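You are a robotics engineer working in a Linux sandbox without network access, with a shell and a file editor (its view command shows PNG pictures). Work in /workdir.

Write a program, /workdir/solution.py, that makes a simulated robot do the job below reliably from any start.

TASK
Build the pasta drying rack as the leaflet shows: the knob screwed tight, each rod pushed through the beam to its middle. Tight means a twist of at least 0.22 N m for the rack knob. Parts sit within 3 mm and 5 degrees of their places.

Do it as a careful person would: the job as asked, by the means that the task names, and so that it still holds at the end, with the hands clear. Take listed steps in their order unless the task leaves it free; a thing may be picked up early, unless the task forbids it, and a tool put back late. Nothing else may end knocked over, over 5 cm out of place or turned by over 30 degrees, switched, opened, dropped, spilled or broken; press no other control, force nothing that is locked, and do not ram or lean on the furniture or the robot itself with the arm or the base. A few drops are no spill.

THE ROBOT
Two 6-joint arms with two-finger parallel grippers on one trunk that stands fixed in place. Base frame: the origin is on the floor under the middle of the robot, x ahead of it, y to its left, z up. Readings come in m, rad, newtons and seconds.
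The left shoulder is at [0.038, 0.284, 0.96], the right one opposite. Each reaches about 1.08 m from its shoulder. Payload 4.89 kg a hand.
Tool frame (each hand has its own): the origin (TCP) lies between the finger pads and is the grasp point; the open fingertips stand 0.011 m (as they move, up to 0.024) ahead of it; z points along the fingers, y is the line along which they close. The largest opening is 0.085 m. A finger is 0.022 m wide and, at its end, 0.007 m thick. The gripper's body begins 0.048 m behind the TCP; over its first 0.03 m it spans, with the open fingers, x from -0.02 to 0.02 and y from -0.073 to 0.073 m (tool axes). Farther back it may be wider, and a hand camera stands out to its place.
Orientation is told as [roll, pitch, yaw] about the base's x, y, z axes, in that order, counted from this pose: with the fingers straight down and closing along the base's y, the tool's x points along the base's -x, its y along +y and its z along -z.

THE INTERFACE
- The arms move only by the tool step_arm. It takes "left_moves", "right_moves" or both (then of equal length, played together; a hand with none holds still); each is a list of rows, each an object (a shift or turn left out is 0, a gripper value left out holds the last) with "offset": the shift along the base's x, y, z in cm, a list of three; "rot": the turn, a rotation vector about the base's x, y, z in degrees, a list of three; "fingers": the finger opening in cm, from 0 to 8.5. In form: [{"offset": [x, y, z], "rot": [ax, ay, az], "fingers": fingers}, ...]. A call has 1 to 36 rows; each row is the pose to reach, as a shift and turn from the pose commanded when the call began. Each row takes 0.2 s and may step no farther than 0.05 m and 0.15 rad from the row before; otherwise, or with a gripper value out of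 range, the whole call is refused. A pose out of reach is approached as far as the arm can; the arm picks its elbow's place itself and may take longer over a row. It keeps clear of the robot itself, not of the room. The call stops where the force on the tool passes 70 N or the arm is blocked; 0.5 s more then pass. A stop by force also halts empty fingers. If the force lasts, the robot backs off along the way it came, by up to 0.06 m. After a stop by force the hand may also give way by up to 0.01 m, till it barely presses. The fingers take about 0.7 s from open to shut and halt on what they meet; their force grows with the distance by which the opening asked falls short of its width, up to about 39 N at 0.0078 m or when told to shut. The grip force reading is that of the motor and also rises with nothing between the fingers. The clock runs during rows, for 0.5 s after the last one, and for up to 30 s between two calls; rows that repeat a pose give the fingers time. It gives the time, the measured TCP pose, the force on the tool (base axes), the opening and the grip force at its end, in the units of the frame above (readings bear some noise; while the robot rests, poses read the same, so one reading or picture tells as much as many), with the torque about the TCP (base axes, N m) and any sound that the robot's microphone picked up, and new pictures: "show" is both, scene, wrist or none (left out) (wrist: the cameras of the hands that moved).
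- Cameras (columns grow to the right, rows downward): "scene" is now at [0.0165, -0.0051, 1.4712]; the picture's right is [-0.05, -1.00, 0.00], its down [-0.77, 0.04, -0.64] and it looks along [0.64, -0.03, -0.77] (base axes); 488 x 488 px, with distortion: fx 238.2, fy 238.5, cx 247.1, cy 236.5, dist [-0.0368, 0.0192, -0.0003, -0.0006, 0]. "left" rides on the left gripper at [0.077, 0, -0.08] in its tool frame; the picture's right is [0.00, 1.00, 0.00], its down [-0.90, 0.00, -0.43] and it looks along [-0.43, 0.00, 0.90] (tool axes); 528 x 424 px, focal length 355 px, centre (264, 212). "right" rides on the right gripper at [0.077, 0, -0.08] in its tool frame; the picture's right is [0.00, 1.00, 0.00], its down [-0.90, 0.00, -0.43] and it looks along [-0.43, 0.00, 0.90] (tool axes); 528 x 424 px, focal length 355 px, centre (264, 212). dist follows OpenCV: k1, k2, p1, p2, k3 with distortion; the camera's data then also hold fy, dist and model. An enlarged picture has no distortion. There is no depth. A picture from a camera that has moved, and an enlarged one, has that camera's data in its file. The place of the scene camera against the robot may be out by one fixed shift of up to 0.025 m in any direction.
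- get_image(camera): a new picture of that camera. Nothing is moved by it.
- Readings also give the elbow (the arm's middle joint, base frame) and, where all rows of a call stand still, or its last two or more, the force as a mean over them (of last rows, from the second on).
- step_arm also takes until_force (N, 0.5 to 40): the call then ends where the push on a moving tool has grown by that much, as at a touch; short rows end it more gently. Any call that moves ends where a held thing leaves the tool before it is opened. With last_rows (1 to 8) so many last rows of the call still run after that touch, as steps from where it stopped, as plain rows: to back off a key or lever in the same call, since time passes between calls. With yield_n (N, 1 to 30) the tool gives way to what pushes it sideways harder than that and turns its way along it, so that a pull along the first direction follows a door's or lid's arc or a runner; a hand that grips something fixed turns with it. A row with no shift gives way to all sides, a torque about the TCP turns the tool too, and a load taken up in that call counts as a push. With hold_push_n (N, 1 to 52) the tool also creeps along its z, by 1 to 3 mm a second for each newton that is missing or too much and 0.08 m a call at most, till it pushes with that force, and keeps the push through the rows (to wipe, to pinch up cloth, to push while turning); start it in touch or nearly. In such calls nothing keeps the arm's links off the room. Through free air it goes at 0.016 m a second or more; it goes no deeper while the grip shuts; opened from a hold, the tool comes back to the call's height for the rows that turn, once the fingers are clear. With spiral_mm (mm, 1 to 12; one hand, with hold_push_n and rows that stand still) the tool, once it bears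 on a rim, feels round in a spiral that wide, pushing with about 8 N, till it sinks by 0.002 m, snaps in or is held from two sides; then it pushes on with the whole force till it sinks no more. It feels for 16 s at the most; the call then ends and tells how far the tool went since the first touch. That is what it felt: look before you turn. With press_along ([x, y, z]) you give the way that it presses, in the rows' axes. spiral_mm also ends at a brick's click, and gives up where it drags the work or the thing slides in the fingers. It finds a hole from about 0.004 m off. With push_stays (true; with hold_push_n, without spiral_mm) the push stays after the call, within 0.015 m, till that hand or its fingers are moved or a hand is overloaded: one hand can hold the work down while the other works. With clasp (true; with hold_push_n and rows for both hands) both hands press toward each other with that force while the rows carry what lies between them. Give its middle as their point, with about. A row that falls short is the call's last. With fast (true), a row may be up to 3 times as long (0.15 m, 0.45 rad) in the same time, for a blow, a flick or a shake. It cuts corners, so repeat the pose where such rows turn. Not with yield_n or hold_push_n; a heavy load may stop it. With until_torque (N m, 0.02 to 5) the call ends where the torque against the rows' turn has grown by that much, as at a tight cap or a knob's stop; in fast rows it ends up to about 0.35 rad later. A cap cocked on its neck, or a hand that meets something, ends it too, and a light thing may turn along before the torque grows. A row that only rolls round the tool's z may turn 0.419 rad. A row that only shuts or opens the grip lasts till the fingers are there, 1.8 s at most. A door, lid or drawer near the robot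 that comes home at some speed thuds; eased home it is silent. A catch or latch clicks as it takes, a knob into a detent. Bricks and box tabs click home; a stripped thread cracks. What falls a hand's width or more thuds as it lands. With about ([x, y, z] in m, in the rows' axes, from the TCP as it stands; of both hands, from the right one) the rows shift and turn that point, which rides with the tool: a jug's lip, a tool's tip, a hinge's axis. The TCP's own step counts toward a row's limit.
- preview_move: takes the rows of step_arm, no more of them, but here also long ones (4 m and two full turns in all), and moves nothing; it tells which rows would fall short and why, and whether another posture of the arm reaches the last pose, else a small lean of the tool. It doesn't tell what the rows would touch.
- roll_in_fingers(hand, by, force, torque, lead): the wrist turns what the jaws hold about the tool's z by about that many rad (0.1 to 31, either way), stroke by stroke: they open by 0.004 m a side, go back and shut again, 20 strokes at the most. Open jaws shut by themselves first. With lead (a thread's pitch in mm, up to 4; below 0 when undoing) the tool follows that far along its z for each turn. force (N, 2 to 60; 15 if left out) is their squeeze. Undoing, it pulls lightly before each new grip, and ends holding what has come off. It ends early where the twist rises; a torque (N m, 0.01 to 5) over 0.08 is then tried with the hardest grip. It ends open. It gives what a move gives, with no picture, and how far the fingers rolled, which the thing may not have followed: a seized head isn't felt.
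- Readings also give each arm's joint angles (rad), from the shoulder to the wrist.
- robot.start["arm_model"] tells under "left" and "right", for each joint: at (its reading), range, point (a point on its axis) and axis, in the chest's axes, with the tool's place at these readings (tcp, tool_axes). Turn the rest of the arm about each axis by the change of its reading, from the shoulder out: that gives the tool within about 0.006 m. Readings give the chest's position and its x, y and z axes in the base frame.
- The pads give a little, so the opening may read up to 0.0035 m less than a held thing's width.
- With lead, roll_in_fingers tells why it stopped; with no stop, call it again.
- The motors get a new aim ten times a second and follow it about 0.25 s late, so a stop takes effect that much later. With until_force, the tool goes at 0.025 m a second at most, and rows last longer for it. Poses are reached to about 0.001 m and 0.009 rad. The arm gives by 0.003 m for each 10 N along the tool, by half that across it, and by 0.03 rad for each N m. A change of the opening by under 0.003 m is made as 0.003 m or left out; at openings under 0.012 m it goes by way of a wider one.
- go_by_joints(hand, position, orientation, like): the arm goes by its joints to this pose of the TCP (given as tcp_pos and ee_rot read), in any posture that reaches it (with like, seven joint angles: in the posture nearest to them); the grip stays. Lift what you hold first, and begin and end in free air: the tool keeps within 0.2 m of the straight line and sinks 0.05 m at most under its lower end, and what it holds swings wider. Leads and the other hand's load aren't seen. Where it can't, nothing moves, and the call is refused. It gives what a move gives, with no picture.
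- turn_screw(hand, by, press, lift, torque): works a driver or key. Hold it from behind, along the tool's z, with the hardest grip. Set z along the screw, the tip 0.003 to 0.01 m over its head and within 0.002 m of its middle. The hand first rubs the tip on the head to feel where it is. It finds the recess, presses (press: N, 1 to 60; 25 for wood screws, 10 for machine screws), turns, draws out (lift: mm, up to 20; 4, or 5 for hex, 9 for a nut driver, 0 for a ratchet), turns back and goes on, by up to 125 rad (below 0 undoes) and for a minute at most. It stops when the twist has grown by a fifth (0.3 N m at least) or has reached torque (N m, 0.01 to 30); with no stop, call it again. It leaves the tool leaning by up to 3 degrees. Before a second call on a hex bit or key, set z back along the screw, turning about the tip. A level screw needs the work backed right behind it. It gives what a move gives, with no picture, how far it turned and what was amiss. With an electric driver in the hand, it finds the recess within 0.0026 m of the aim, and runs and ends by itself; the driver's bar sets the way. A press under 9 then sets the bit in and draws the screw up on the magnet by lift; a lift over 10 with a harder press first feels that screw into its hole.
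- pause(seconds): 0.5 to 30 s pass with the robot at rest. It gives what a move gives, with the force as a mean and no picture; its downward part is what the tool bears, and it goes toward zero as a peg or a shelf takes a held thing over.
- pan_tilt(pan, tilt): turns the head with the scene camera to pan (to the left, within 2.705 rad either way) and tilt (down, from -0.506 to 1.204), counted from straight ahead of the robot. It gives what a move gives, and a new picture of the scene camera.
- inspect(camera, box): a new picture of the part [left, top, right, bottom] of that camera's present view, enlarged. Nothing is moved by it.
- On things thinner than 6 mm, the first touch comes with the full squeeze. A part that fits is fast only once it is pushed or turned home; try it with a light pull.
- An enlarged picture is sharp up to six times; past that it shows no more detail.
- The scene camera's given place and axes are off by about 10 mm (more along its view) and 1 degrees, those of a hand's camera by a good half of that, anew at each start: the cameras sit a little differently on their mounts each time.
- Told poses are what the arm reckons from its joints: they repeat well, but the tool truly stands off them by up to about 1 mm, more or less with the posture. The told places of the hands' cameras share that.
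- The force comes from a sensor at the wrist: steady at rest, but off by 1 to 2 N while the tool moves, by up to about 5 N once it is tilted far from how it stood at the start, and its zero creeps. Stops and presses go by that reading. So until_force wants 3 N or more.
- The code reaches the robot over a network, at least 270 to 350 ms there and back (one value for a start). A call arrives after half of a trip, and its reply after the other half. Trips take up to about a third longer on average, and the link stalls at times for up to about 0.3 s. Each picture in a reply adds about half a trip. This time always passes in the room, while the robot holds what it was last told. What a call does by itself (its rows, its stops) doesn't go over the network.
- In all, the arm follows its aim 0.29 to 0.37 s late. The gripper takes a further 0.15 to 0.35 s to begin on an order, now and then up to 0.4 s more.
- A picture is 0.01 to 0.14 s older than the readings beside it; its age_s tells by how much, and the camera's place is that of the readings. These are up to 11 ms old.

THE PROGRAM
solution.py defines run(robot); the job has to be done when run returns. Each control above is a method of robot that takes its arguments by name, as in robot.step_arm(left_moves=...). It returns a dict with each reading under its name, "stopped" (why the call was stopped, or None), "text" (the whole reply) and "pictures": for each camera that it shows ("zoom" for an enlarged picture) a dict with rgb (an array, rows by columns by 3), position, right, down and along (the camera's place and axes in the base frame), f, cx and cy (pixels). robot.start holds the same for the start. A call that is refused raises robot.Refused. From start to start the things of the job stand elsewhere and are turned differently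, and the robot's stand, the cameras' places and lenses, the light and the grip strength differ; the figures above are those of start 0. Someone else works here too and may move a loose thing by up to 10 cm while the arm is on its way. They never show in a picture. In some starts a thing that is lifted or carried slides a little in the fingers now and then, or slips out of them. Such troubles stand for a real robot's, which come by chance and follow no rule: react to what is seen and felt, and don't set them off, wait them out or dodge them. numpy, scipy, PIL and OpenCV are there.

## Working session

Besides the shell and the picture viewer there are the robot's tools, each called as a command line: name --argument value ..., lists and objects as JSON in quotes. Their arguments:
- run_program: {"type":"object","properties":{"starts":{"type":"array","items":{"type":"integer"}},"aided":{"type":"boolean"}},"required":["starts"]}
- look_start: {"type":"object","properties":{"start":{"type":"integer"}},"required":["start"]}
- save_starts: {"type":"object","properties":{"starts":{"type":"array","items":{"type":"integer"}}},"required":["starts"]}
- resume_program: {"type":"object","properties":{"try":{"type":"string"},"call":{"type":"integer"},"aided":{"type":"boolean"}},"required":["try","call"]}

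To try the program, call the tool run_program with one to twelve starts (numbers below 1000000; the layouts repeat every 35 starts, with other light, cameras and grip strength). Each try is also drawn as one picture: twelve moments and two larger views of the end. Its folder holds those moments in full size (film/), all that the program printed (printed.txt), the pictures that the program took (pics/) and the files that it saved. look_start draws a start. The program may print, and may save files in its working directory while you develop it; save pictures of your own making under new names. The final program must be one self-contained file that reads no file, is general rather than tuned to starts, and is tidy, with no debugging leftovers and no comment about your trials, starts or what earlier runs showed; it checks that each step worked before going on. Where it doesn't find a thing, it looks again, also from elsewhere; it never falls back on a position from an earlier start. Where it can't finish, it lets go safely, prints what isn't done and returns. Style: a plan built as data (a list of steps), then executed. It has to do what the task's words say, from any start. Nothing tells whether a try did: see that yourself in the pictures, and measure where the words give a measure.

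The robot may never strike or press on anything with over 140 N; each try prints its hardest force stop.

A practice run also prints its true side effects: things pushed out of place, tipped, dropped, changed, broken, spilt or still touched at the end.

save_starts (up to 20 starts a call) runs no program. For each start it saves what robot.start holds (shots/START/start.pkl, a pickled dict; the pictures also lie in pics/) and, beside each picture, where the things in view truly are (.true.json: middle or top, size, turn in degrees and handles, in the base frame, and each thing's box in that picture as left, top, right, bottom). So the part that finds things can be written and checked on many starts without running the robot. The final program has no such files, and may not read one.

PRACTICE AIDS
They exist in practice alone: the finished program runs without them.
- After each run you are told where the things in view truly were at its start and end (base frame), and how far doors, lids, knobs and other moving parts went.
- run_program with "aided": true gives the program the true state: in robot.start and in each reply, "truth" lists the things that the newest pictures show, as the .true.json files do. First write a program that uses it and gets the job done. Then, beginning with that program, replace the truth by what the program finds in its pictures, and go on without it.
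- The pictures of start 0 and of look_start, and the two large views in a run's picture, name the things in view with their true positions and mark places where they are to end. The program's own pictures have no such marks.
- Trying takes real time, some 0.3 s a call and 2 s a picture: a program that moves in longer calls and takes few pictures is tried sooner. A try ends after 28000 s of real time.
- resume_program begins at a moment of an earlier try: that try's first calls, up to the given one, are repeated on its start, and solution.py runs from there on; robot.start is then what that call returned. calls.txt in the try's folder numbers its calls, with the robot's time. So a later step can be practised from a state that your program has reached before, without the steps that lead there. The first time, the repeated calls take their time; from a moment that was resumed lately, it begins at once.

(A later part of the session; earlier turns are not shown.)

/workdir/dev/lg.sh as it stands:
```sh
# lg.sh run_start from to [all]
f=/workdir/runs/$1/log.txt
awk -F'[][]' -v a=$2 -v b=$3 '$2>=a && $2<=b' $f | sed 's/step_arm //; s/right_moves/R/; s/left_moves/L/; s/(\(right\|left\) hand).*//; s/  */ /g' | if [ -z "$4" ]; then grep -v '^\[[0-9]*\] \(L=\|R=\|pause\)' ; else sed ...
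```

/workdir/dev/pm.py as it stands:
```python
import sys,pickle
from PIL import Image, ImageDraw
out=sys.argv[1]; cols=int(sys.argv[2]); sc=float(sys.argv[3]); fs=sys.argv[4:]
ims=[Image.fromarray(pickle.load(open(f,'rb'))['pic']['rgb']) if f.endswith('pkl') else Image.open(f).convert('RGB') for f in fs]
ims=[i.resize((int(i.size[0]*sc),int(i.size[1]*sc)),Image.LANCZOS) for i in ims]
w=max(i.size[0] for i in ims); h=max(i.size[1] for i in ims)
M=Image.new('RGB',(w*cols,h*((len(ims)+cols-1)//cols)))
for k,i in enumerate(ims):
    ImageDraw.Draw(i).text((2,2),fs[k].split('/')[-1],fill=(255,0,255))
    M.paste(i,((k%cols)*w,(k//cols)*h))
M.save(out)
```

```bash
cd /workdir; sh dev/lg.sh 019_start1 243 258 all | cut -c1-150; echo; sh dev/lg.sh 019_start7 103 109 all; for s in 1 7 2 3; do echo == $s; grep -E "let go (post|beam|spac|rod)|rod_offsets|PRINT" runs/019_start$s/log.txt | sed 's/  */ /g; s/ at \[.*//; s/fit f[0-9_]*//' | cut -c1-90 | head -16; done
```

```text
[243] R=1 t 703.0 at [0.7847 0.0426 1.0069] F [ 0.7 -1. -0.8] o 0.0275 0.0 
[243] TRUE drying rod [0.827, 0.071, 0.991] 124.0 90
[244] R=3 t 704.6 at [0.7629 0.0279 1.0603] F [ 1.2 0.1 -0.4] o 0.0275 0.0 
[245] R=4 t 706.4 at [0.7505 0.0196 1.1162] F [ 1.5 0.3 -1.2] o 0.0848 0.0 
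[246] fit f246_040_find_beam_beam S 0.98 W 0.98 422 moved mm [ 0.3 -0.3 -0.4] deg [-0.1 0.1 -0. ] at [0.8037 0.1045 0.9743] -56.2
[246] fit f246_041_rod_offsets_rod S 0.92 W 0.86 150 moved mm [ 0.4 -0.4 -0. ] deg [ 0. 0.3 -0. ] at [0.8264 0.0711 0.9912] 33.8
[246] STEP push the second inner rod to its middle t 706.4
[246] take rod right cost 1.4 opening 0.028 spin mm [0. 0. 0.] deg [ 0. 0. 180.] goal False
[247] R=20 t 712.2 at [ 0.8125 -0.3529 0.8446] F [ 0.7 -0.1 0.5] o 0.0848 0.0 
[248] fit f248_042_locate_rod S 0.99 W 0.98 198 moved mm [-0.3 0.1 0.3] deg [0. 0.1 0. ] at [ 0.8452 -0.4299 0.7562] 113.0
[249] R=3 t 714.3 at [ 0.8201 -0.3714 0.8043] F [ 0.6 -0.1 0.4] o 0.0275 0.2 
[250] R=4 until_force=6 t 717.1 at [ 0.8262 -0.385 0.7725] F [0.3 0.7 0.3] o 0.0275 0.0 
[251] R=1 t 718.9 at [ 0.8262 -0.385 0.7725] F [0.4 0.8 0. ] o 0.0101 37.1 
[252] R=5 t 720.9 at [ 0.8257 -0.3849 0.8327] F [ 0.4 0.3 -0.4] o 0.0101 37.2 
[252] TRUE drying rod [0.845, -0.431, 0.817] 24.0 90
[253] R=24 t 726.8 at [0.7069 0.0872 1.1173] F [ 1.3 -0.6 -0.2] o 0.0101 36.8 
[253] TRUE drying rod [0.744, 0.112, 1.071] -164.0 127
[253] TRUE drying rod [0.92, -0.399, 0.757] -157.0 90
[254] fit f254_043_regard_rod S 0.30 W 0.39 181 moved mm [8. 0.1 6.7] deg [-0.1 4.5 -0.4] 
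[254] PRINT push the second inner rod to its middle: the rod isn't to be seen in the fingers
[254] STEP free the hands t 726.8
[255] R=1 t 729.0 at [0.707 0.087 1.1173] F [ 1. -0.5 -0.1] o 0.0101 36.3 
[256] R=24 t 730.8 at [ 0.7706 -0.0009 1.0845] F [ 1.2 -0.2 -0.4] o 0.0 29.8 stopped in row 4 
[256] TRUE rack beam [0.805, 0.103, 0.99] -56.0 1
[256] TRUE spacer ring [0.805, 0.103, 1.01] -84.0 1
[256] TRUE drying rod [0.525, -0.039, 0.588] -104.0 165
[256] TRUE rack knob [0.806, 0.103, 1.027] -146.0 1
[256] PRINT free the hands: the rod slipped out of the fingers
[256] STEP free the hands t 730.8
[257] L=1 t 732.8 at [0.8045 0.1037 0.8811] F [-1.2 -1.6 -1.5] o 0.0608 0.0 heard: thud
[257] TRUE rack post [0.803, 0.104, 0.884] -146.0 0
[257] TRUE rack beam [0.803, 0.104, 0.99] -56.0 0
[257] TRUE spacer ring [0.803, 0.105, 1.009] -84.0 0
[257] TRUE drying rod [0.404, -0.097, 0.005] -67.0 90
[257] TRUE rack knob [0.803, 0.104, 1.027] -146.0 0
[258] L=3 t 734.3 at [0.7712 0.1523 0.8912] F [-1.2 -1.6 -1.9] o 0.0608 0.2 

[103] L=4 t 244.3 at [0.7711 0.1516 0.8797] F [ 2.8 1.2 -3.1] o 0.0532 0.1 
[103] STEP lay the beam on the post t 244.3
[103] take beam left cost 4.6 opening 0.045 spin mm [ 0. -4.6 4. ] deg [-18. 0. 0.] goal False
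[104] L=26 t 251.9 at [0.9107 0.5208 0.8355] F [ 0.2 0.8 -0.3] o 0.0853 0.1 
[105] L=11 t 255.9 at [0.9969 0.2449 0.8483] F [ 0.5 0.7 -0.4] o 0.0853 0.0 
[106] fit f106_015_locate_beam S 1.00 W 1.00 252 moved mm [-0.3 0.8 1.3] deg [ 0. 0. -0.] at [1.0259 0.239 0.7402] 80.6
[107] L=3 t 258.0 at [1.0118 0.2406 0.8077] F [0.5 0.6 0.1] o 0.0452 0.1 
[107] TRUE rack beam [0.987, 0.285, 0.755] 78.0 0
[108] L=4 until_force=6 t 259.8 at [1.016 0.2399 0.7956] F [-0.3 0.7 0.8] o 0.0452 0.1 stopped in row 2 
[108] PRINT lay the beam on the post: the fingers met something on their way to the beam
[108] STEP free the hands t 259.8
[109] L=5 t 261.8 at [1.0037 0.2426 0.8311] F [ 0.5 0.9 -0.5] o 0.0452 0.0 
[109] STEP find the parts t 261.8
== 1
[122] let go post mm [ 0.8 -0.4 -0.4] deg [-0.3 -0. -0.1]
[126] PRINT lay the beam on the post: the beam isn't where it lay
[151] let go beam mm [ 0. -0.2 1.1] deg [-0. 0.2 -0.2]
[169] let go spacer ring mm [-0. -0. 1.] deg [ 0.1 -0.1 0.1]
[242] let go rod mm [-0.2 -0.7 -0.2] deg [ 0.3 -0. 0.2]
[246] rod_offsets_rod S 0.92 W 0.86 150 moved mm [ 0.4 -0.4 -0. ] deg [ 0. 0.3 -0. ]
[254] PRINT push the second inner rod to its middle: the rod isn't to be seen in the finge
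[256] PRINT free the hands: the rod slipped out of the fingers
[292] let go rod mm [ 0.1 -0.3 -0.5] deg [-0.1 -0. -0.1]
[296] rod_offsets_rod S 0.92 W 0.82 162 moved mm [-0.2 -0. -0.2] deg [-0. 0.6 0. ]
[315] let go rod mm [ 0.5 -0. -0.2] deg [ 0.1 0. -0.1]
[319] rod_offsets_rod S 0.95 W 0.95 148 moved mm [ 1.4 0.1 -0.1] deg [-0. 0.2 0.4]
[339] let go rod mm [ 0.2 -0.2 0.2] deg [-0. -0.3 -0.2]
[343] rod_offsets_rod S 0.94 W 0.92 150 moved mm [ 0.9 0.1 -0. ] deg [-0. 0.1 -0.2]
[360] let go rod mm [ 0.2 -0.3 0.2] deg [-0.1 0. -0. ]
[364] rod_offsets_rod S 0.97 W 0.99 150 moved mm [ 1.1 0.2 -0. ] deg [-0. 0.4 -0. ]
== 7
[101] let go post mm [ 0.3 0. -0.5] deg [ 0.1 -0.2 -0.2]
[108] PRINT lay the beam on the post: the fingers met something on their way to the beam
[134] let go beam mm [-0.8 0.3 0.7] deg [0.3 0.2 0.1]
[152] let go spacer ring mm [-0. -0.3 0.6] deg [-0.2 -0.2 -0.1]
[224] let go rod mm [ 0.2 -0.3 0.9] deg [-0.1 -0.2 -0.1]
[228] rod_offsets_rod S 0.91 W 0.90 150 moved mm [ 0.3 -0.2 -0.1] deg [-0. 0.4 0.1]
[245] let go rod mm [-0.3 -0.4 0.4] deg [ 0.1 -0.3 -0.1]
[249] rod_offsets_rod S 0.94 W 0.93 148 moved mm [ 0.3 0.1 -1.6] deg [-0. 0.1 0.1]
[266] let go rod mm [-0.5 -0.2 0.1] deg [-0.1 0.1 0.2]
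[270] rod_offsets_rod S 0.99 W 0.98 150 moved mm [ 0.7 -0.1 -0.1] deg [-0. 0.1 0.5]
[289] let go rod mm [ 0.2 -0.4 0.5] deg [-0.5 -0.2 0.1]
[293] rod_offsets_rod S 0.97 W 0.98 150 moved mm [ 0.2 0.1 -0. ] deg [-0. 0.6 0.3]
[310] let go rod mm [-0.3 -0. 0.1] deg [-0.1 0.2 -0.1]
[314] rod_offsets_rod S 1.00 W 1.00 150 moved mm [ 0.3 0.4 -0.1] deg [ 0. 0.3 -0.1]
[332] let go rod mm [ 0.3 0.5 -0.5] deg [-0.1 -0.3 -0.1]
[336] rod_offsets_rod S 0.95 W 0.94 150 moved mm [ 0.5 0.5 -0.1] deg [ 0. 0.2 -0.3]
== 2
[102] let go post mm [ 0.6 0.5 -1. ] deg [-0.2 -0.4 -0.1]
[124] let go beam mm [-0.6 0.5 0.4] deg [0.3 0.4 0. ]
[142] let go spacer ring mm [-0.2 -0.1 0.6] deg [-0.1 0.2 -0. ]
[231] let go rod mm [-0.8 1.1 -0.3] deg [-0.1 -0.1 0.1]
[235] rod_offsets_rod S 0.92 W 0.91 148 moved mm [ 0.1 0.3 -1.3] deg [-0. 0. 0.]
[256] let go rod mm [0.2 0.5 0.5] deg [-0.1 0.1 0.1]
[260] rod_offsets_rod S 0.89 W 0.89 148 moved mm [-0. 0.4 -0. ] deg [-0. 0.6 0.1]
[280] let go rod mm [-0.2 0.4 0.7] deg [ 0.1 0.2 -0. ]
[284] rod_offsets_rod S 0.95 W 0.94 148 moved mm [ 1. 0.6 -1.5] deg [-0. -0. -0.1]
[303] let go rod mm [ 0.1 0.3 -0.5] deg [ 0.2 -0.1 -0. ]
[307] rod_offsets_rod S 0.96 W 0.92 148 moved mm [ 1.3 -0.2 -0. ] deg [-0. 0.3 0.2]
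[325] let go rod mm [ 0.3 -0. 0.4] deg [0. 0. 0.1]
[329] rod_offsets_rod S 0.95 W 0.95 150 moved mm [ 0.7 0.2 -0.1] deg [-0. 0.2 0.1]
[349] let go rod mm [ 0.4 0.7 -0. ] deg [-0.3 0. 0. ]
[353] rod_offsets_rod S 0.99 W 0.99 150 moved mm [ 0.7 0.4 -0. ] deg [ 0. 0.4 -0.2]
[355] rod_offsets_rod S 1.00 W 1.00 149 moved mm [ 0.8 -0. -2.5] deg [ 0. -0. 0.]
== 3
[91] let go post mm [ 0.4 -0.1 -0.5] deg [-0.4 -0.3 -0.1]
[113] let go beam mm [-0.7 -1. 0.9] deg [0.2 0.4 0.1]
[133] let go spacer ring mm [-0.1 0. 0.6] deg [ 0.1 -0.3 -0. ]
[209] let go rod mm [-0.1 0.6 0.2] deg [ 0.1 -0.1 -0.4]
[213] rod_offsets_rod S 0.91 W 0.89 148 moved mm [ 0.3 0.2 -1.6] deg [-0. -0. -0.4]
[233] let go rod mm [0.4 0.3 1.2] deg [ 0.1 -0.2 0.1]
[237] rod_offsets_rod S 0.95 W 0.95 162 moved mm [-0. -0.2 -1.2] deg [0. 0. 0.2]
[258] let go rod mm [-0.1 -0.3 0.1] deg [-0.1 -0. 0.1]
[262] rod_offsets_rod S 0.98 W 0.98 162 moved mm [ 0.1 -0.3 -1.1] deg [ 0. -0.2 0.1]
[283] let go rod mm [0.3 0.8 0.7] deg [ 0.1 0.4 -0.2]
[287] rod_offsets_rod S 0.96 W 0.95 150 moved mm [ 0.1 0.1 -0.1] deg [ 0. 0.3 -0.2]
[303] let go rod mm [ 0.4 0.1 -0. ] deg [ 0.1 0.2 -0.1]
[307] rod_offsets_rod S 0.99 W 0.99 150 moved mm [ 0.6 0.1 -0.1] deg [-0. 0. -0.1]
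[328] let go rod mm [ 0.4 -0.2 0.1] deg [0.2 0.3 0. ]
[332] rod_offsets_rod S 0.96 W 0.96 162 moved mm [-0. 0.3 -0.1] deg [-0. 0.2 0. ]
[334] rod_offsets_rod S 0.97 W 0.95 147 moved mm [ 1.8 -0.3 -3.6] deg [-0. -0.7 -0.3]
```

```bash
cd /workdir && ls runs/019_start1/f25[0-9]*; python dev/pm.py pics/m.png 2 0.8 runs/019_start1/f25[0-9]* 
```

```text
runs/019_start1/f254_043_regard_rod.jpg
```

View /workdir/pics/m.png

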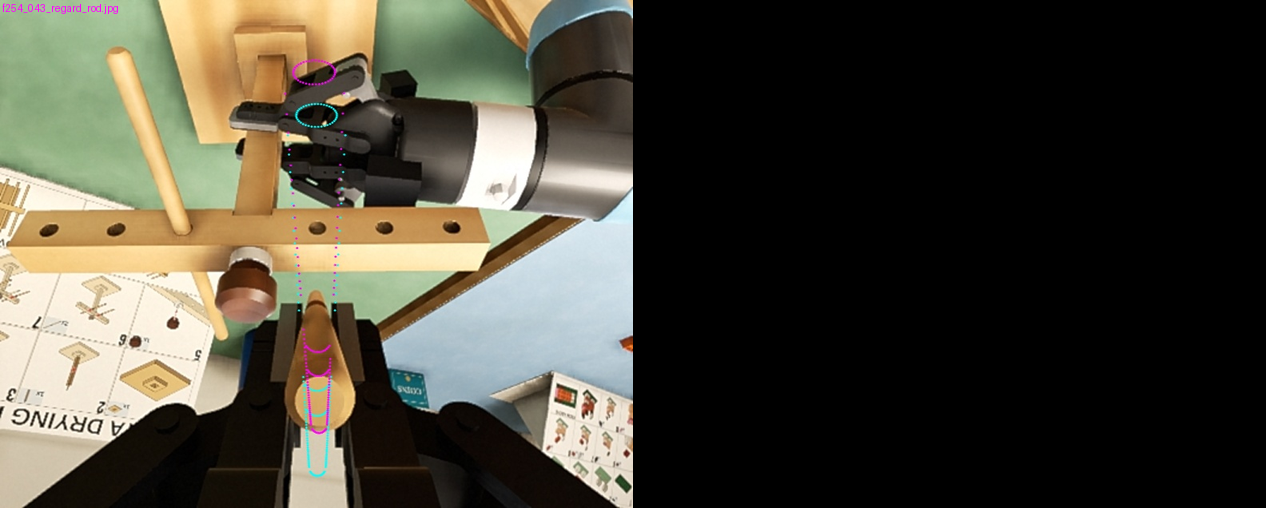

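```bash
cd /workdir/dev; ls; wc -l [a-h]_*.py; cat a_geom.py b_vision.py
```

```text
a_geom.py
b.sh
b_vision.py
build.py
c_parts.py
d_arm.py
devlib.py
dry.py
e_hand.py
ed.py
f_find.py
fing.pkl
g_bench.py
h_steps.py
kin.py
lay
lg.sh
lib0.py
lib1.py
mont.py
mounts.pkl
old
pm.py
t_cal.py
t_dims.py
t_f2.py
t_f3.py
t_f4.py
t_find.py
t_fing.py
t_hold.py
t_ik.py
t_lay.py
t_reach.py
t_reach2.py
t_rod.py
t_slide.py
t_snap.py
t_sp.py
t_top.py
t_v.py
vl.py
x_exp1.py
x_log.py
x_run.py
x_survey.py
   69 a_geom.py
  223 b_vision.py
  248 c_parts.py
   89 d_arm.py
  225 e_hand.py
   88 f_find.py
  307 g_bench.py
  500 h_steps.py
 1749 total
"""Builds the pasta drying rack: base, post, beam, spacer ring, knob and six rods."""
from collections import namedtuple
from copy import copy
from dataclasses import dataclass
from itertools import product

import cv2
import numpy as np
from scipy.spatial import ConvexHull
from scipy.spatial.transform import Rotation

# ---------------------------------------------------------------- poses

X, Y, Z = np.eye(3)
inv = np.linalg.inv
norm = np.linalg.norm


def pose(at=(0, 0, 0), axes=np.eye(3)):
    out = np.eye(4)
    out[:3, :3], out[:3, 3] = axes, at
    return out


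def shift(x=0.0, y=0.0, z=0.0):
    return pose((x, y, z))


def turn(axis, degrees):
    return pose(axes=cv2.Rodrigues(np.radians(degrees) * np.asarray(axis, float))[0])


def twist(six):
    """The pose with this shift (m) and rotation vector (rad)."""
    return pose(six[:3], cv2.Rodrigues(np.asarray(six[3:], float))[0])


def rotvec(axes):
    return Rotation.from_matrix(axes[:3, :3]).as_rotvec()


def apply(frame, points):
    return np.asarray(points, float) @ frame[:3, :3].T + frame[:3, 3]


def gap(a, b):
    """Distance (m) and angle (degrees) between two poses."""
    return norm(a[:3, 3] - b[:3, 3]), np.degrees(norm(rotvec(a[:3, :3] @ b[:3, :3].T)))


def between(a, b, share):
    axes = cv2.Rodrigues(share * rotvec(b[:3, :3] @ a[:3, :3].T))[0] @ a[:3, :3]
    return pose(a[:3, 3] + share * (b[:3, 3] - a[:3, 3]), axes)


def heading(vector):
    return np.degrees(np.arctan2(vector[1], vector[0]))


def wrap(degrees, period=360):
    return (degrees + period / 2) % period - period / 2


DOWN = pose(axes=np.diag([-1.0, 1.0, -1.0]))


def hand_pose(at, yaw=0.0, pitch=0.0, roll=0.0):
    """Fingers down at a point; a pitch below zero points them ahead, along the yaw."""
    return pose(at) @ turn(Z, yaw) @ turn(Y, pitch) @ turn(X, roll) @ DOWN


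# ---------------------------------------------------------------- pictures

class View:
    """A picture and the pose of the camera that took it."""

    def __init__(self, picture, camera, tool=None, screens=()):
        self.rgb = picture["rgb"].astype(np.float32)
        self.smooth = cv2.GaussianBlur(self.rgb, (0, 0), 0.7)
        self.f = picture["f"]
        self.centre = np.array([picture["cx"], picture["cy"]]) - 0.5
        self.size = np.array(self.rgb.shape[1::-1])
        self.camera, self.tool, self.screens = camera, tool, list(screens)

    def pixels(self, points, frame=np.eye(4)):
        local = apply(inv(self.camera) @ frame, points)
        return self.centre + self.f * local[..., :2] / np.maximum(local[..., 2:], 1e-3)

    def holds(self, pixels, margin=3):
        return np.all((pixels > margin) & (pixels < self.size - 1 - margin), axis=-1)

    def colours(self, pixels):
        flat = np.asarray(pixels, np.float32).reshape(len(pixels), -1, 2)
        out = cv2.remap(self.smooth, flat, None, cv2.INTER_LINEAR, borderMode=cv2.BORDER_REPLICATE)
        return out.reshape(np.shape(pixels)[:-1] + (3,))

    def behind(self, blocks):
        """The same view, with what these blocks hide left out."""
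        out = copy(self)
        out.screens = self.screens + list(blocks)
        return out

    def sees(self, points):
        """Which of these points lie in the picture and behind no screen."""
        return self.holds(self.pixels(points)) & ~hidden(points, self.camera[:3, 3], self.screens)


Block = namedtuple("Block", "frame half")


def block(low, high):
    low, high = np.minimum(low, high), np.maximum(low, high)
    return Block(pose((low + high) / 2), (high - low) / 2)


def placed(frame, blocks, grow=0.0):
    return [Block(frame @ b.frame, b.half + grow) for b in blocks]


def hidden(points, eye, blocks):
    """For each point: does the line of sight pass through one of the blocks?"""
    out = np.zeros(len(points), bool)
    for frame, half in blocks:
        back = inv(frame)
        start = apply(back, eye)
        way = apply(back, points) - start
        way[np.abs(way) < 1e-9] = 1e-9
        a, b = (-half - start) / way, (half - start) / way
        enter, leave = np.minimum(a, b).max(1), np.maximum(a, b).min(1)
        out |= (enter < leave) & (enter < 1) & (leave > 0)
    return out


# ---------------------------------------------------------------- outlines and their fit

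def line(a, b, spacing=0.002, inset=0.0012):
    """Points and tangents along a straight edge, without its very ends."""
    a, b = np.array(a, float), np.array(b, float)
    length = norm(b - a)
    way = (b - a) / length
    inset = min(inset, length / 4)
    steps = np.linspace(inset, length - inset, max(2, int(length / spacing)))
    return np.hstack([a + steps[:, None] * way, np.tile(way, (len(steps), 1))])


def circle(centre, radius, u=X, v=Y, count=28):
    angles = (np.arange(count) + 0.5) * 2 * np.pi / count
    cos, sin = np.cos(angles)[:, None], np.sin(angles)[:, None]
    return np.hstack([np.asarray(centre) + radius * (cos * u + sin * v), cos * v - sin * u])


def square(half, z, spacing=0.002):
    corners = [(half, half, z), (-half, half, z), (-half, -half, z), (half, -half, z)]
    return np.vstack([line(corners[k - 1], corners[k], spacing) for k in range(4)])


def box_edges(low, high, eye, spacing=0.004):
    """The edges of a box that border on a face which the eye sees at not too flat an angle."""
    ends = np.array([low, high], float)
    reach = norm(eye - ends.mean(0))
    facing = np.array([ends[0] - eye, eye - ends[1]]) / reach
    out = []
    for along in range(3):
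        i, j = (along + 1) % 3, (along + 2) % 3
        for m in range(2):
            for n in range(2):
                if max(facing[m, i], facing[n, j]) > 0.1:
                    a = ends[0].copy()
                    a[i], a[j] = ends[m, i], ends[n, j]
                    b = a.copy()
                    b[along] = ends[1, along]
                    out.append(line(a, b, spacing))
    return np.vstack(out)


def flanks(a, b, radius, eye, spacing=0.002):
    """The two lines that bound a cylinder as the eye sees it."""
    a, b = np.array(a, float), np.array(b, float)
    way = (b - a) / norm(b - a)
    toward = eye - a - (eye - a) @ way * way
    cos = min(1.0, radius / norm(toward))
    toward /= norm(toward)
    side = np.cross(way, toward) * np.sqrt(1 - cos ** 2)
    return np.vstack([line(a + radius * (cos * toward + s * side), b + radius * (cos * toward + s * side), spacing)
                      for s in (1, -1)])


def facing_arc(ring, centre, eye, least=0.15):
    """The part of a circle on a cylinder that looks toward the eye."""
    out, sight = ring[:, :3] - centre, eye - ring[:, :3]
    return ring[np.sum(out * sight, 1) > least * norm(out, axis=1) * norm(sight, axis=1)]


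def moved(outline, frame):
    """The outline of a thing that stands at this pose."""
    def moved_outline(eye):
        edges = outline(apply(inv(frame), eye))
        return np.hstack([apply(frame, edges[:, :3]), edges[:, 3:] @ frame[:3, :3].T])
    return moved_outline


Match = namedtuple("Match", "points normals targets weights")


def edge_strength(view, pixels, normals, offsets):
    """How sharply the colour changes across each edge sample, at these offsets from it."""
    along = normals[:, ::-1] * (1, -1)
    grid = (pixels[:, None, None] + offsets[None, :, None, None] * normals[:, None, None]
            + np.array([-1.5, 0, 1.5])[None, None, :, None] * along[:, None, None])
    profile = view.colours(grid).mean(2)
    change = norm(np.gradient(profile, offsets, axis=1), axis=2)
    return change / (30 + profile.mean((1, 2))[:, None]) * 100


def visible_outline(view, outline, frame):
    """Points of the outline that the view shows, their pixels and their normals in the picture."""
    edges = outline(apply(inv(frame), view.camera[:3, 3]))
    points = edges[:, :3]
    pixels = view.pixels(points, frame)
    along = view.pixels(points + 1e-4 * edges[:, 3:], frame) - pixels
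    keep = view.sees(apply(frame, points)) & (norm(along, axis=1) > 1e-9)
    along = along[keep] / norm(along[keep], axis=1)[:, None]
    return points[keep], pixels[keep], along[:, ::-1] * (1, -1)


def match(view, outline, frame, reach):
    """For each outline point the nearest clear edge in the picture, within reach (pixels)."""
    points, pixels, normals = visible_outline(view, outline, frame)
    if not len(points):
        return Match(points, normals, pixels, np.zeros(0))
    offsets = np.arange(-np.ceil(reach) - 1, np.ceil(reach) + 1.1, 0.5)
    strength = edge_strength(view, pixels, normals, offsets)
    inner = strength[:, 1:-1]
    peaks = (inner >= strength[:, :-2]) & (inner > strength[:, 2:]) & (inner > 2.0)
    merit = peaks * np.sqrt(np.minimum(inner, 25)) * np.exp(-0.5 * (offsets[1:-1] / reach) ** 2)
    best, rows = merit.argmax(1) + 1, np.arange(len(points))
    before, top, after = (strength[rows, best + k] for k in (-1, 0, 1))
    found = offsets[best] + 0.25 * (before - after) / np.minimum(before - 2 * top + after, -1e-6)
    weights = (merit.max(1) > 0) * np.minimum(top / 8, 1)
    return Match(points, normals, pixels + np.clip(found, -reach - 1, reach + 1)[:, None] * normals, weights)


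def misses(view, found, frame):
    return np.sum((view.pixels(found.points, frame) - found.targets) * found.normals, 1)


def pixels_per_metre(view, outline, frame):
    points = visible_outline(view, outline, frame)[0]
    return view.f / np.median(apply(inv(view.camera) @ frame, points)[:, 2]) if len(points) else view.f


CLEAR, PLAUSIBLE = 0.85, 0.5
Fit = namedtuple("Fit", "pose support weakest count")


def fit(outline, views, guess, freedom, reach=0.003, carriers=None):
    """Moves a pose till its outline lies on the edges in the views.

    freedom is the expected spread of the pose about the guess, along and about its own axes, in m and
    degrees. With carriers, the pose counts from a frame that stood at these poses for the views.
    """
    spread = np.array(freedom, float) * [1, 1, 1, *[np.pi / 180] * 3]
    free = np.flatnonzero(spread)
    carriers = carriers or [np.eye(4)] * len(views)
    outlines = outline if isinstance(outline, list) else [outline] * len(views)
    scales = [pixels_per_metre(v, o, c @ guess) for v, o, c in zip(views, outlines, carriers)]
    now = guess
    for share in (1, 0.7, 0.45, 0.3, 0.18, 0.1, 0.05, 0.05):
        reaches = [np.clip(share * reach * s, 1.5, 45) for s in scales]
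        found = [match(v, o, c @ now, r) for v, o, c, r in zip(views, outlines, carriers, reaches)]
        weights = np.concatenate([m.weights for m in found])
        limits = np.concatenate([np.full(len(m.points), r) for m, r in zip(found, reaches)])
        if np.count_nonzero(weights) < 8:
            return Fit(now, 0.0, 0.0, len(weights))

        def residual(at):
            return np.concatenate([misses(v, m, c @ at) for v, m, c in zip(views, found, carriers)])

        for _ in range(3):
            miss = residual(now)
            slope = np.stack([(residual(now @ twist(1e-5 * np.eye(6)[k])) - miss) / 1e-5 for k in free], 1)
            trust = weights / (1 + (miss / (0.35 * limits)) ** 2) / (0.7 * limits) ** 2
            away = inv(guess) @ now
            away = np.r_[away[:3, 3], rotvec(away)][free]
            pull = 1 / (spread[free] ** 2 + 4 * away ** 2)
            step = np.zeros(6)
            step[free] = -np.linalg.solve(slope.T @ (slope * trust[:, None]) + np.diag(pull),
                                          slope.T @ (trust * miss) + pull * away)
            now = now @ twist(step)
    backed = np.clip(2 * weights - 0.6, 0, 1) * (np.abs(residual(now)) < 0.8 * limits)
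    say = (slope[:, free < 2] / max(scales)) ** 2
    return Fit(now, backed.mean(), np.min((backed @ say + 0.5) / (say.sum(0) + 0.5), initial=1), len(weights))
```

```bash
cd /workdir/dev; cat c_parts.py d_arm.py
```

```text
# ---------------------------------------------------------------- the parts
# Base, beam, spacer and knob count from the middle of their underside, the post from the middle of its foot
# (x toward the stud), a rod from its middle (x along it).

PLATE_HALF, PLATE_TOP, BOSS_HALF, BOSS_TOP, SOCKET_HALF, SOCKET_FLOOR = 0.095, 0.020, 0.032, 0.036, 0.0124, 0.006
POST_HALF, POST_TOP, STUD_TOP, STUD_RADIUS = 0.012, 0.235, 0.277, 0.003
BEAM_HALF, BEAM_SIDE, BEAM_TOP, NOTCH_HALF, NOTCH_DEPTH = 0.14, 0.013, 0.030, 0.0123, 0.006
HOLES, HOLE_HEIGHT, HOLE_RADIUS, BORE_RADIUS = (0.04, -0.04, 0.08, -0.08, 0.12, -0.12), 0.017, 0.00535, 0.0035
SPACER_RADIUS, SPACER_TOP, SPACER_CHAMFER, SPACER_MOUTH = 0.0125, 0.009, 0.0005, 0.0043
KNOB_RADIUS, KNOB_TOP, KNOB_FLAT, KNOB_BAND, KNOB_NECK = 0.017, 0.027, 0.013, (0.010, 0.023), 0.012
ROD_RADIUS, ROD_HALF, BAND_HALF, ROD_CHAMFER, ROD_FLAT = 0.005, 0.1201, 0.013, 0.0025, 0.0034
RAIL, RAIL_HALF, RAIL_TOP, BOARD, BOARD_TOP = (0.062, 0.078), 0.125, 0.017, (0.105, 0.121), 0.006


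def base_outline(eye):
    return np.vstack([square(PLATE_HALF, PLATE_TOP, 0.005), square(BOSS_HALF, BOSS_TOP, 0.003),
                      square(SOCKET_HALF, BOSS_TOP, 0.0015)])


def post_outline(eye):
    body = box_edges((0, -POST_HALF, -POST_HALF), (POST_TOP, POST_HALF, POST_HALF), eye, 0.002)
    stud = flanks((POST_TOP + 0.002) * X, (STUD_TOP - 0.002) * X, STUD_RADIUS, eye, 0.0007)
    core = block((0.001, -0.011, -0.011), (POST_TOP - 0.001, 0.011, 0.011))
    return np.vstack([body, stud[~hidden(stud[:, :3], eye, [core])]])


def beam_outline(eye):
    edges = box_edges((-BEAM_HALF, -BEAM_SIDE, 0), (BEAM_HALF, BEAM_SIDE, BEAM_TOP), eye, 0.003)
    out = [edges[(np.abs(edges[:, 0]) > NOTCH_HALF + 0.001) | (edges[:, 2] > NOTCH_DEPTH)]]
    if eye[2] - BEAM_TOP > 0.2 * norm(eye):
        out.append(circle((0, 0, BEAM_TOP), BORE_RADIUS, count=20))
    side = np.sign(eye[1]) * BEAM_SIDE
    for x in HOLES:
        if abs(eye[1]) - BEAM_SIDE > 0.3 * norm(eye - x * X):
            out.append(circle((x, side, HOLE_HEIGHT), HOLE_RADIUS, X, Z, 28))
    return np.vstack(out)


def spacer_outline(eye):
    faces = [circle(SPACER_TOP * Z, SPACER_RADIUS - SPACER_CHAMFER, count=48), circle(SPACER_TOP * Z, SPACER_MOUTH)]
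    rims = [facing_arc(circle(z * Z, SPACER_RADIUS, count=48), z * Z, eye, 0.25)
            for z in (SPACER_CHAMFER, SPACER_TOP - SPACER_CHAMFER)]
    return np.vstack(faces + rims)


def knob_outline(eye):
    low, high = KNOB_BAND
    shoulder = circle((0, 0, high), KNOB_RADIUS, count=56)
    sight = eye - shoulder[:, :3]
    slope = shoulder[:, :3] * (1, 1, 0) / KNOB_RADIUS + Z
    out = [circle((0, 0, KNOB_TOP), KNOB_FLAT, count=32), shoulder[np.sum(slope * sight, 1) > 0],
           facing_arc(circle((0, 0, low), KNOB_RADIUS, count=48), low * Z, eye, 0.2)]
    if norm(eye[:2]) > 0.4 * norm(eye):
        out.append(flanks(low * Z, high * Z, KNOB_RADIUS, eye, 0.001))
    return np.vstack(out)


def rod_outline(eye):
    end = ROD_HALF - ROD_CHAMFER
    out = [flanks(-end * X, end * X, ROD_RADIUS, eye, 0.004)]
    ring = circle((0, 0, 0), 1, Y, Z, 40)[:, :3]
    upper = ring @ eye - ROD_RADIUS > 0.4 * norm(eye[1:])
    for side in (1, -1):
        band, rim, flat = (circle(side * x * X, radius, Y, Z, 40)
                           for x, radius in ((BAND_HALF, ROD_RADIUS), (end, ROD_RADIUS), (ROD_HALF, ROD_FLAT)))
        sight = eye - flat[:, :3]
        chamfer = np.sum((ring * ROD_CHAMFER + side * (ROD_RADIUS - ROD_FLAT) * X) * sight, 1) > 0
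        out += [band[upper], rim[upper & ~chamfer], flat[chamfer | (side * sight[:, 0] > 0.1 * norm(sight[0]))]]
    return np.vstack(out)


def rest_outline(eye):
    out = [line((side * x, -RAIL_HALF, RAIL_TOP), (side * x, RAIL_HALF, RAIL_TOP), 0.005) for side in (1, -1) for x in RAIL]
    for side in (1, -1):
        out.append(line((-RAIL[0], side * BOARD[1], BOARD_TOP), (RAIL[0], side * BOARD[1], BOARD_TOP), 0.005))
        out += [line((s * RAIL[0], side * RAIL_HALF, RAIL_TOP), (s * RAIL[1], side * RAIL_HALF, RAIL_TOP)) for s in (1, -1)]
    return np.vstack(out)


def upright_block(half_x, half_y, bottom, top):
    return block((-half_x, -half_y, bottom), (half_x, half_y, top))


def lying_block(half, start, end):
    return block((start, -half, -half), (end, half, half))


@dataclass(eq=False)
class Kind:
    name: str
    outline: object
    blocks: list
    width: float    # between the fingers
    level: float    # of its own frame over the table
    period: float   # the degrees after which it looks the same; 0 if it is round


BASE = Kind("base", base_outline, [upright_block(PLATE_HALF, PLATE_HALF, 0, PLATE_TOP),
                                   upright_block(BOSS_HALF, BOSS_HALF, PLATE_TOP, BOSS_TOP)], 2 * BOSS_HALF, 0, 90)
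POST = Kind("post", post_outline, [lying_block(POST_HALF, 0, POST_TOP), lying_block(STUD_RADIUS, POST_TOP, STUD_TOP)],
            2 * POST_HALF, POST_HALF, 360)
BEAM = Kind("beam", beam_outline, [upright_block(BEAM_HALF, BEAM_SIDE, 0, BEAM_TOP)], 2 * BEAM_SIDE, 0, 180)
SPACER = Kind("spacer ring", spacer_outline, [upright_block(0.012, 0.012, 0, SPACER_TOP)], 2 * SPACER_RADIUS, 0, 0)
KNOB = Kind("knob", knob_outline, [upright_block(0.016, 0.016, 0, KNOB_TOP)], 2 * KNOB_RADIUS, 0, 0)
ROD = Kind("rod", rod_outline, [lying_block(ROD_RADIUS, -ROD_HALF, ROD_HALF)], 2 * ROD_RADIUS, ROD_RADIUS, 180)
REST = Kind("rod rest", rest_outline,
            [block((side * RAIL[0], -RAIL_HALF, 0), (side * RAIL[1], RAIL_HALF, RAIL_TOP)) for side in (1, -1)]
            + [block((-RAIL[0], side * BOARD[0], 0), (RAIL[0], side * BOARD[1], BOARD_TOP)) for side in (1, -1)], 0, 0, 180)


# ---------------------------------------------------------------- the gripper

OPEN = 0.085
PAD_HALF, PAD_LENGTH, PAD_THICK, PAD_CORNER, PAD_RUBBER = 0.011, 0.0376, 0.00667, 0.0048, 0.00157
NOMINAL_MOUNT = shift(0.077, 0, -0.0795) @ turn(Y, -25.45) @ turn(Z, 90)


def fingertip(opening):
    """How far the fingertips stand ahead of the TCP; they swing on an arc as they close."""
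    return np.sqrt(0.05643 ** 2 - (opening / 2 - 0.00595) ** 2) - 0.0316


def pad_outline(opening):
    def outline(eye):
        out = []
        tip = fingertip(opening)
        corner = np.array([PAD_HALF - PAD_CORNER, 0, tip - PAD_CORNER])
        for side in (1, -1):
            def at(x, outward, back):
                return x, side * (opening / 2 + 0.00013 + outward), tip - back

            crest = flanks(corner + Y * side * (opening / 2 + 0.001), corner + Y * side * (opening / 2 + 0.0065),
                           PAD_CORNER, eye, 0.0004)
            out += [crest[crest[:, 2] > corner[2]],
                    line(at(-PAD_HALF, 0, 0.006), at(-PAD_HALF, 0, 0.036), 0.001),
                    line(at(-0.006, 0, 0), at(0.006, 0, 0), 0.001),
                    line(at(-PAD_HALF, 0, PAD_LENGTH), at(-PAD_HALF, 0.0024, PAD_LENGTH), 0.0005),
                    line(at(PAD_HALF, 0.002, PAD_LENGTH), at(PAD_HALF, PAD_THICK, PAD_LENGTH), 0.0004),
                    line(at(PAD_HALF, PAD_THICK, 0.005), at(PAD_HALF, PAD_THICK, 0.036), 0.001),
                    line(at(PAD_HALF, PAD_RUBBER, 0.005), at(PAD_HALF, PAD_RUBBER, 0.036), 0.001)]
        return np.vstack(out)
    return outline


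def finger_screens(opening):
    """Blocks that cover the fingers in a picture."""
    tip, inner = fingertip(opening), opening / 2 - 0.0006
    return [block((-x, side * inner, back), (x, side * (inner + thick), front)) for side in (1, -1)
            for x, thick, back, front in ((0.0118, 0.0085, -0.03, tip + 0.0008), (0.009, 0.018, -0.04, tip - 0.005),
                                          (0.021, 0.04, -0.07, tip - 0.036))]


def hand_balls(opening):
    """Centres and radii of balls that fill the hand, in the tool frame."""
    tip, half = fingertip(opening), opening / 2
    balls = [(0, 0, -0.075, 0.027), (0, 0, -0.11, 0.042), (0, 0, -0.15, 0.042), (0, 0, -0.19, 0.046),
             (0, 0, -0.242, 0.062), (0.077, 0, -0.09, 0.03), (0.045, 0, -0.11, 0.025)]
    for side in (1, -1):
        balls += [(x, side * (half + 0.0035), tip - back, 0.0035) for x in (-0.007, 0, 0.007) for back in (0.004, 0.01)]
        balls += [(x, side * (half + 0.007), tip - 0.021, 0.007) for x in (-0.005, 0.005)]
        balls += [(0, side * (half + 0.011), tip - 0.04, 0.013), (0, side * (half / 2 + 0.032), -0.062, 0.021)]
    return np.array(balls)


def carried(frames, balls):
    """The balls at each of these poses."""
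    centres = np.einsum("...ij,bj->...bi", frames[..., :3, :3], balls[:, :3]) + frames[..., None, :3, 3]
    return np.concatenate([centres, np.broadcast_to(balls[:, 3:], centres.shape[:-1] + (1,))], -1)


def clearance(balls, blocks):
    """The least distance between any of the balls and any of the blocks."""
    least = np.full(balls.shape[:-2], np.inf)
    for frame, half in blocks:
        out = np.abs((balls[..., :3] - frame[:3, 3]) @ frame[:3, :3]) - half
        apart = norm(np.maximum(out, 0), axis=-1) + np.minimum(out.max(-1), 0) - balls[..., 3]
        least = np.minimum(least, apart.min(-1))
    return least


def fill(blocks, spacing=0.015):
    """Points (balls of no size) over the faces of the blocks."""
    out = []
    for frame, half in blocks:
        grid = np.stack(np.meshgrid(*[np.linspace(-h, h, 2 + int(2 * h / spacing)) for h in half]), -1).reshape(-1, 3)
        out.append(apply(frame, grid))
    return np.pad(np.vstack(out), ((0, 0), (0, 1)))


def sweep(view, outline, frame, candidates, blur, count):
    """Of the candidate moves of a pose, so many unlike ones that bring its outline nearest to edges in the view."""
    points, _, normals = visible_outline(view, outline, frame)
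    if not len(points):
        return []
    image = np.log(20 + cv2.GaussianBlur(view.rgb, (0, 0), 1.2))
    dx, dy = (cv2.Sobel(image, cv2.CV_32F, *way) / 8 for way in ((1, 0), (0, 1)))
    angles = np.arange(8) * np.pi / 8
    maps = np.stack([cv2.GaussianBlur(np.minimum(norm(dx * float(np.cos(a)) + dy * float(np.sin(a)), axis=2), 0.05),
                                      (0, 0), blur) for a in angles])
    which = np.round(np.arctan2(normals[:, 1], normals[:, 0]) / np.pi * 8).astype(int) % 8
    local = inv(view.camera) @ frame @ candidates
    seen = np.einsum("cij,pj->cpi", local[:, :3, :3], points) + local[:, None, :3, 3]
    pixels = np.round(view.centre + view.f * seen[..., :2] / np.maximum(seen[..., 2:], 1e-3)).astype(int)
    inside = view.holds(pixels, 0)
    pixels *= inside[..., None]
    merits, chosen = np.sum(maps[which, pixels[..., 1], pixels[..., 0]] * inside, 1), []
    for _ in range(count):
        best = merits.argmax()
        chosen.append(frame @ candidates[best])
        merits[np.mean(np.abs(np.sum((pixels - pixels[best]) * normals, -1)), 1) < 1.5 * blur] = -1
    return chosen


def lattice(*ranges):
    """Poses on a grid: for each of x, y, z (m) and the turns about them (degrees) a half range and a step."""
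    ranges = list(ranges) + [None] * (6 - len(ranges))
    axes = [np.zeros(1) if r is None else np.arange(-round(r[0] / r[1]), round(r[0] / r[1]) + 1) * r[1] for r in ranges]
    grid = np.stack(np.meshgrid(*axes), -1).reshape(-1, 6)
    out = np.tile(np.eye(4), (len(grid), 1, 1))
    out[:, :3, 3], out[:, :3, :3] = grid[:, :3], Rotation.from_rotvec(np.radians(grid[:, 3:])).as_matrix()
    return out


def track(outline, views, guess, freedom, reach, moves, carriers=None):
    """Like fit, but where the outline isn't clearly at the guess, it is also sought at these moves of it."""
    def merit(fitted):
        return (fitted.support + fitted.weakest) * min(1, fitted.count / max(1, 0.85 * fits[0].count))

    fits = [fit(outline, views, guess, freedom, reach, carriers)]
    if min(fits[0].support, fits[0].weakest) < CLEAR:
        carrier = carriers[0] if carriers else np.eye(4)
        blur = np.clip(0.0007 * pixels_per_metre(views[0], outline, carrier @ guess), 1.5, 10)
        starts = [inv(carrier) @ start for start in sweep(views[0], outline, carrier @ guess, moves, blur, 8)]
        fits += [fit(outline, views, start, freedom, reach, carriers) for start in starts]
        fits.append(fit(outline, views, max(fits, key=merit).pose, freedom, reach / 2, carriers))
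    return max(fits, key=merit)


def find_mount(shots):
    """The camera's pose on the hand, from pictures of the empty fingers: (picture, opening) pairs."""
    views = [View(picture, NOMINAL_MOUNT) for picture, _ in shots]
    outlines = [pad_outline(opening) for _, opening in shots]
    (tool,) = sweep(views[0], lambda eye: outlines[0](eye)[::2], np.eye(4), lattice(*[(0.024, 0.0015)] * 3), 2.0, 1)
    fitted = fit(outlines[0], views[:1], tool, (0.01, 0.01, 0.01, 1, 1, 1), 0.002)
    fitted = fit(outlines, views, fitted.pose, (0.01, 0.01, 0.01, 1, 1, 1), 0.0007)
    return inv(fitted.pose) @ NOMINAL_MOUNT, fitted.support


# ---------------------------------------------------------------- the arms

def spun(vectors, axis, angles):
    """Vectors turned about an axis, each by its angle."""
    cos, sin = np.cos(angles)[..., None], np.sin(angles)[..., None]
    return vectors * cos + np.cross(axis, vectors) * sin + axis * (vectors @ axis)[..., None] * (1 - cos)


def angle_about(axis, a, b):
    return np.arctan2(np.cross(a, b) @ axis, np.sum(a * b, -1) - (a @ axis) * (b @ axis))


class Arm:
    """The joints of one arm: from angles to poses, and back in the posture in which it starts."""

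    def __init__(self, model, chest):
        self.joints = [k for k, axis in enumerate(model["axis"]) if norm(axis) > 0.5]
        self.zero, limits, points, axes = (np.array(model[key])[self.joints] for key in ("at", "range", "point", "axis"))
        self.low, self.high = (limits + (0.04, -0.04)).T
        self.low[2], self.low[4], self.high[4] = 0.17, 0.27, np.pi - 0.27
        self.points, self.axes = points + chest, axes / norm(axes, axis=1)[:, None]
        self.tool = pose(model["tcp"] + np.array(chest), np.array(model["tool_axes"]).T)
        p, a = self.points, self.axes
        self.wrist = p[5] + (p[4] - p[5]) @ a[5] * a[5]
        links = [(2, p[2], p[3], 8), (3, p[3], p[4] + 0.1 * (p[4] - p[3]), 3), (4, p[4], self.wrist, 3)]
        self.links = [(k, np.pad(np.linspace(start, end, count), ((0, 0), (0, 1)), constant_values=0.058))
                      for k, start, end, count in links]

    def follow(self, angles):
        """The tool's poses at these rows of joint angles, and balls that fill the forearm and the wrist."""
        frames = [np.eye(4)]
        for point, axis, change in zip(self.points, self.axes, (angles - self.zero).T):
            joint = np.tile(np.eye(4), (len(angles), 1, 1))
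            joint[:, :3, :3] = Rotation.from_rotvec(change[:, None] * axis).as_matrix()
            joint[:, :3, 3] = point - joint[:, :3, :3] @ point
            frames.append(frames[-1] @ joint)
        return frames[-1] @ self.tool, np.concatenate([carried(frames[k + 1], balls) for k, balls in self.links], 1)

    def solve(self, tools):
        """Joint angles for each of the tool's poses, and whether the arm reaches it."""
        p, a = self.points, self.axes
        up, across = a[0], a[1]
        change = np.asarray(tools) @ inv(self.tool)
        wrist = change[:, :3, :3] @ self.wrist + change[:, :3, 3] - p[0]
        aside = across @ (self.wrist - p[0]) / norm(np.cross(wrist, up), axis=1)
        side = np.sign(angle_about(up, self.wrist - p[0], across))
        first = angle_about(up, across, wrist) + side * np.arccos(np.clip(aside, -1, 1))
        wrist, last_axis, mark = (spun(v, up, -first) for v in (wrist, change[:, :3, :3] @ a[5], change[:, :3, :3] @ a[4]))
        pitch = angle_about(across, a[4], np.cross(across, last_axis) * np.sign(np.cross(across, a[5]) @ a[4]))
        span = wrist + p[0] - spun(self.wrist - p[3], across, pitch) - p[1]
        upper, fore, span = (v - (v @ across)[..., None] * across for v in (p[2] - p[1], p[3] - p[2], span))
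        cos = (np.sum(span ** 2, 1) - upper @ upper - fore @ fore) / (2 * norm(upper) * norm(fore))
        bend = angle_about(across, upper, fore)
        third = np.sign(bend) * np.arccos(np.clip(cos, -1, 1)) - bend
        second = angle_about(across, upper + spun(fore, across, third), span)
        fifth = angle_about(a[4], a[5], spun(last_axis, across, -pitch))
        sixth = angle_about(a[5], a[4], spun(spun(mark, across, -pitch), a[4], -fifth))
        turns = [first, second, third * (a[2] @ across), (pitch - second - third) * (a[3] @ across), fifth, sixth]
        angles = self.low + (self.zero + np.stack(turns, 1) - self.low) % (2 * np.pi)
        return angles, np.all(angles <= self.high, 1) & (np.abs(cos) < 1)


def find_route(start, goal, free):
    """Joint angles from start to goal, by way of places in between where the straight way isn't free."""
    if free(start, goal):
        return [start, goal]
    chance = np.random.default_rng(0)
    trees = [[start]], [[goal]]
    for attempt in range(500):
        spread = (0.1 + attempt / 400) * np.array([0.6, 0.8, 1.2, 1.2, 0.6, 0.8])
        via = start + chance.uniform(-0.1, 1.1) * (goal - start) + chance.normal(size=6) * spread
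        if not free(via, via):
            continue
        links = []
        for tree in trees:
            nearest = sorted(tree, key=lambda way: norm(way[-1] - via) + 0.2 * len(way))[:4]
            links.append(next((way + [via] for way in nearest if free(way[-1], via)), None))
        if all(links):
            way, short = links[0] + links[1][-2::-1], [0]
            while short[-1] < len(way) - 1:
                short.append(next(k for k in range(len(way) - 1, short[-1], -1)
                                  if k == short[-1] + 1 or free(way[short[-1]], way[k])))
            return [way[k] for k in short]
        for tree, link in zip(trees, links):
            if link:
                tree.append(link)
    return None
```

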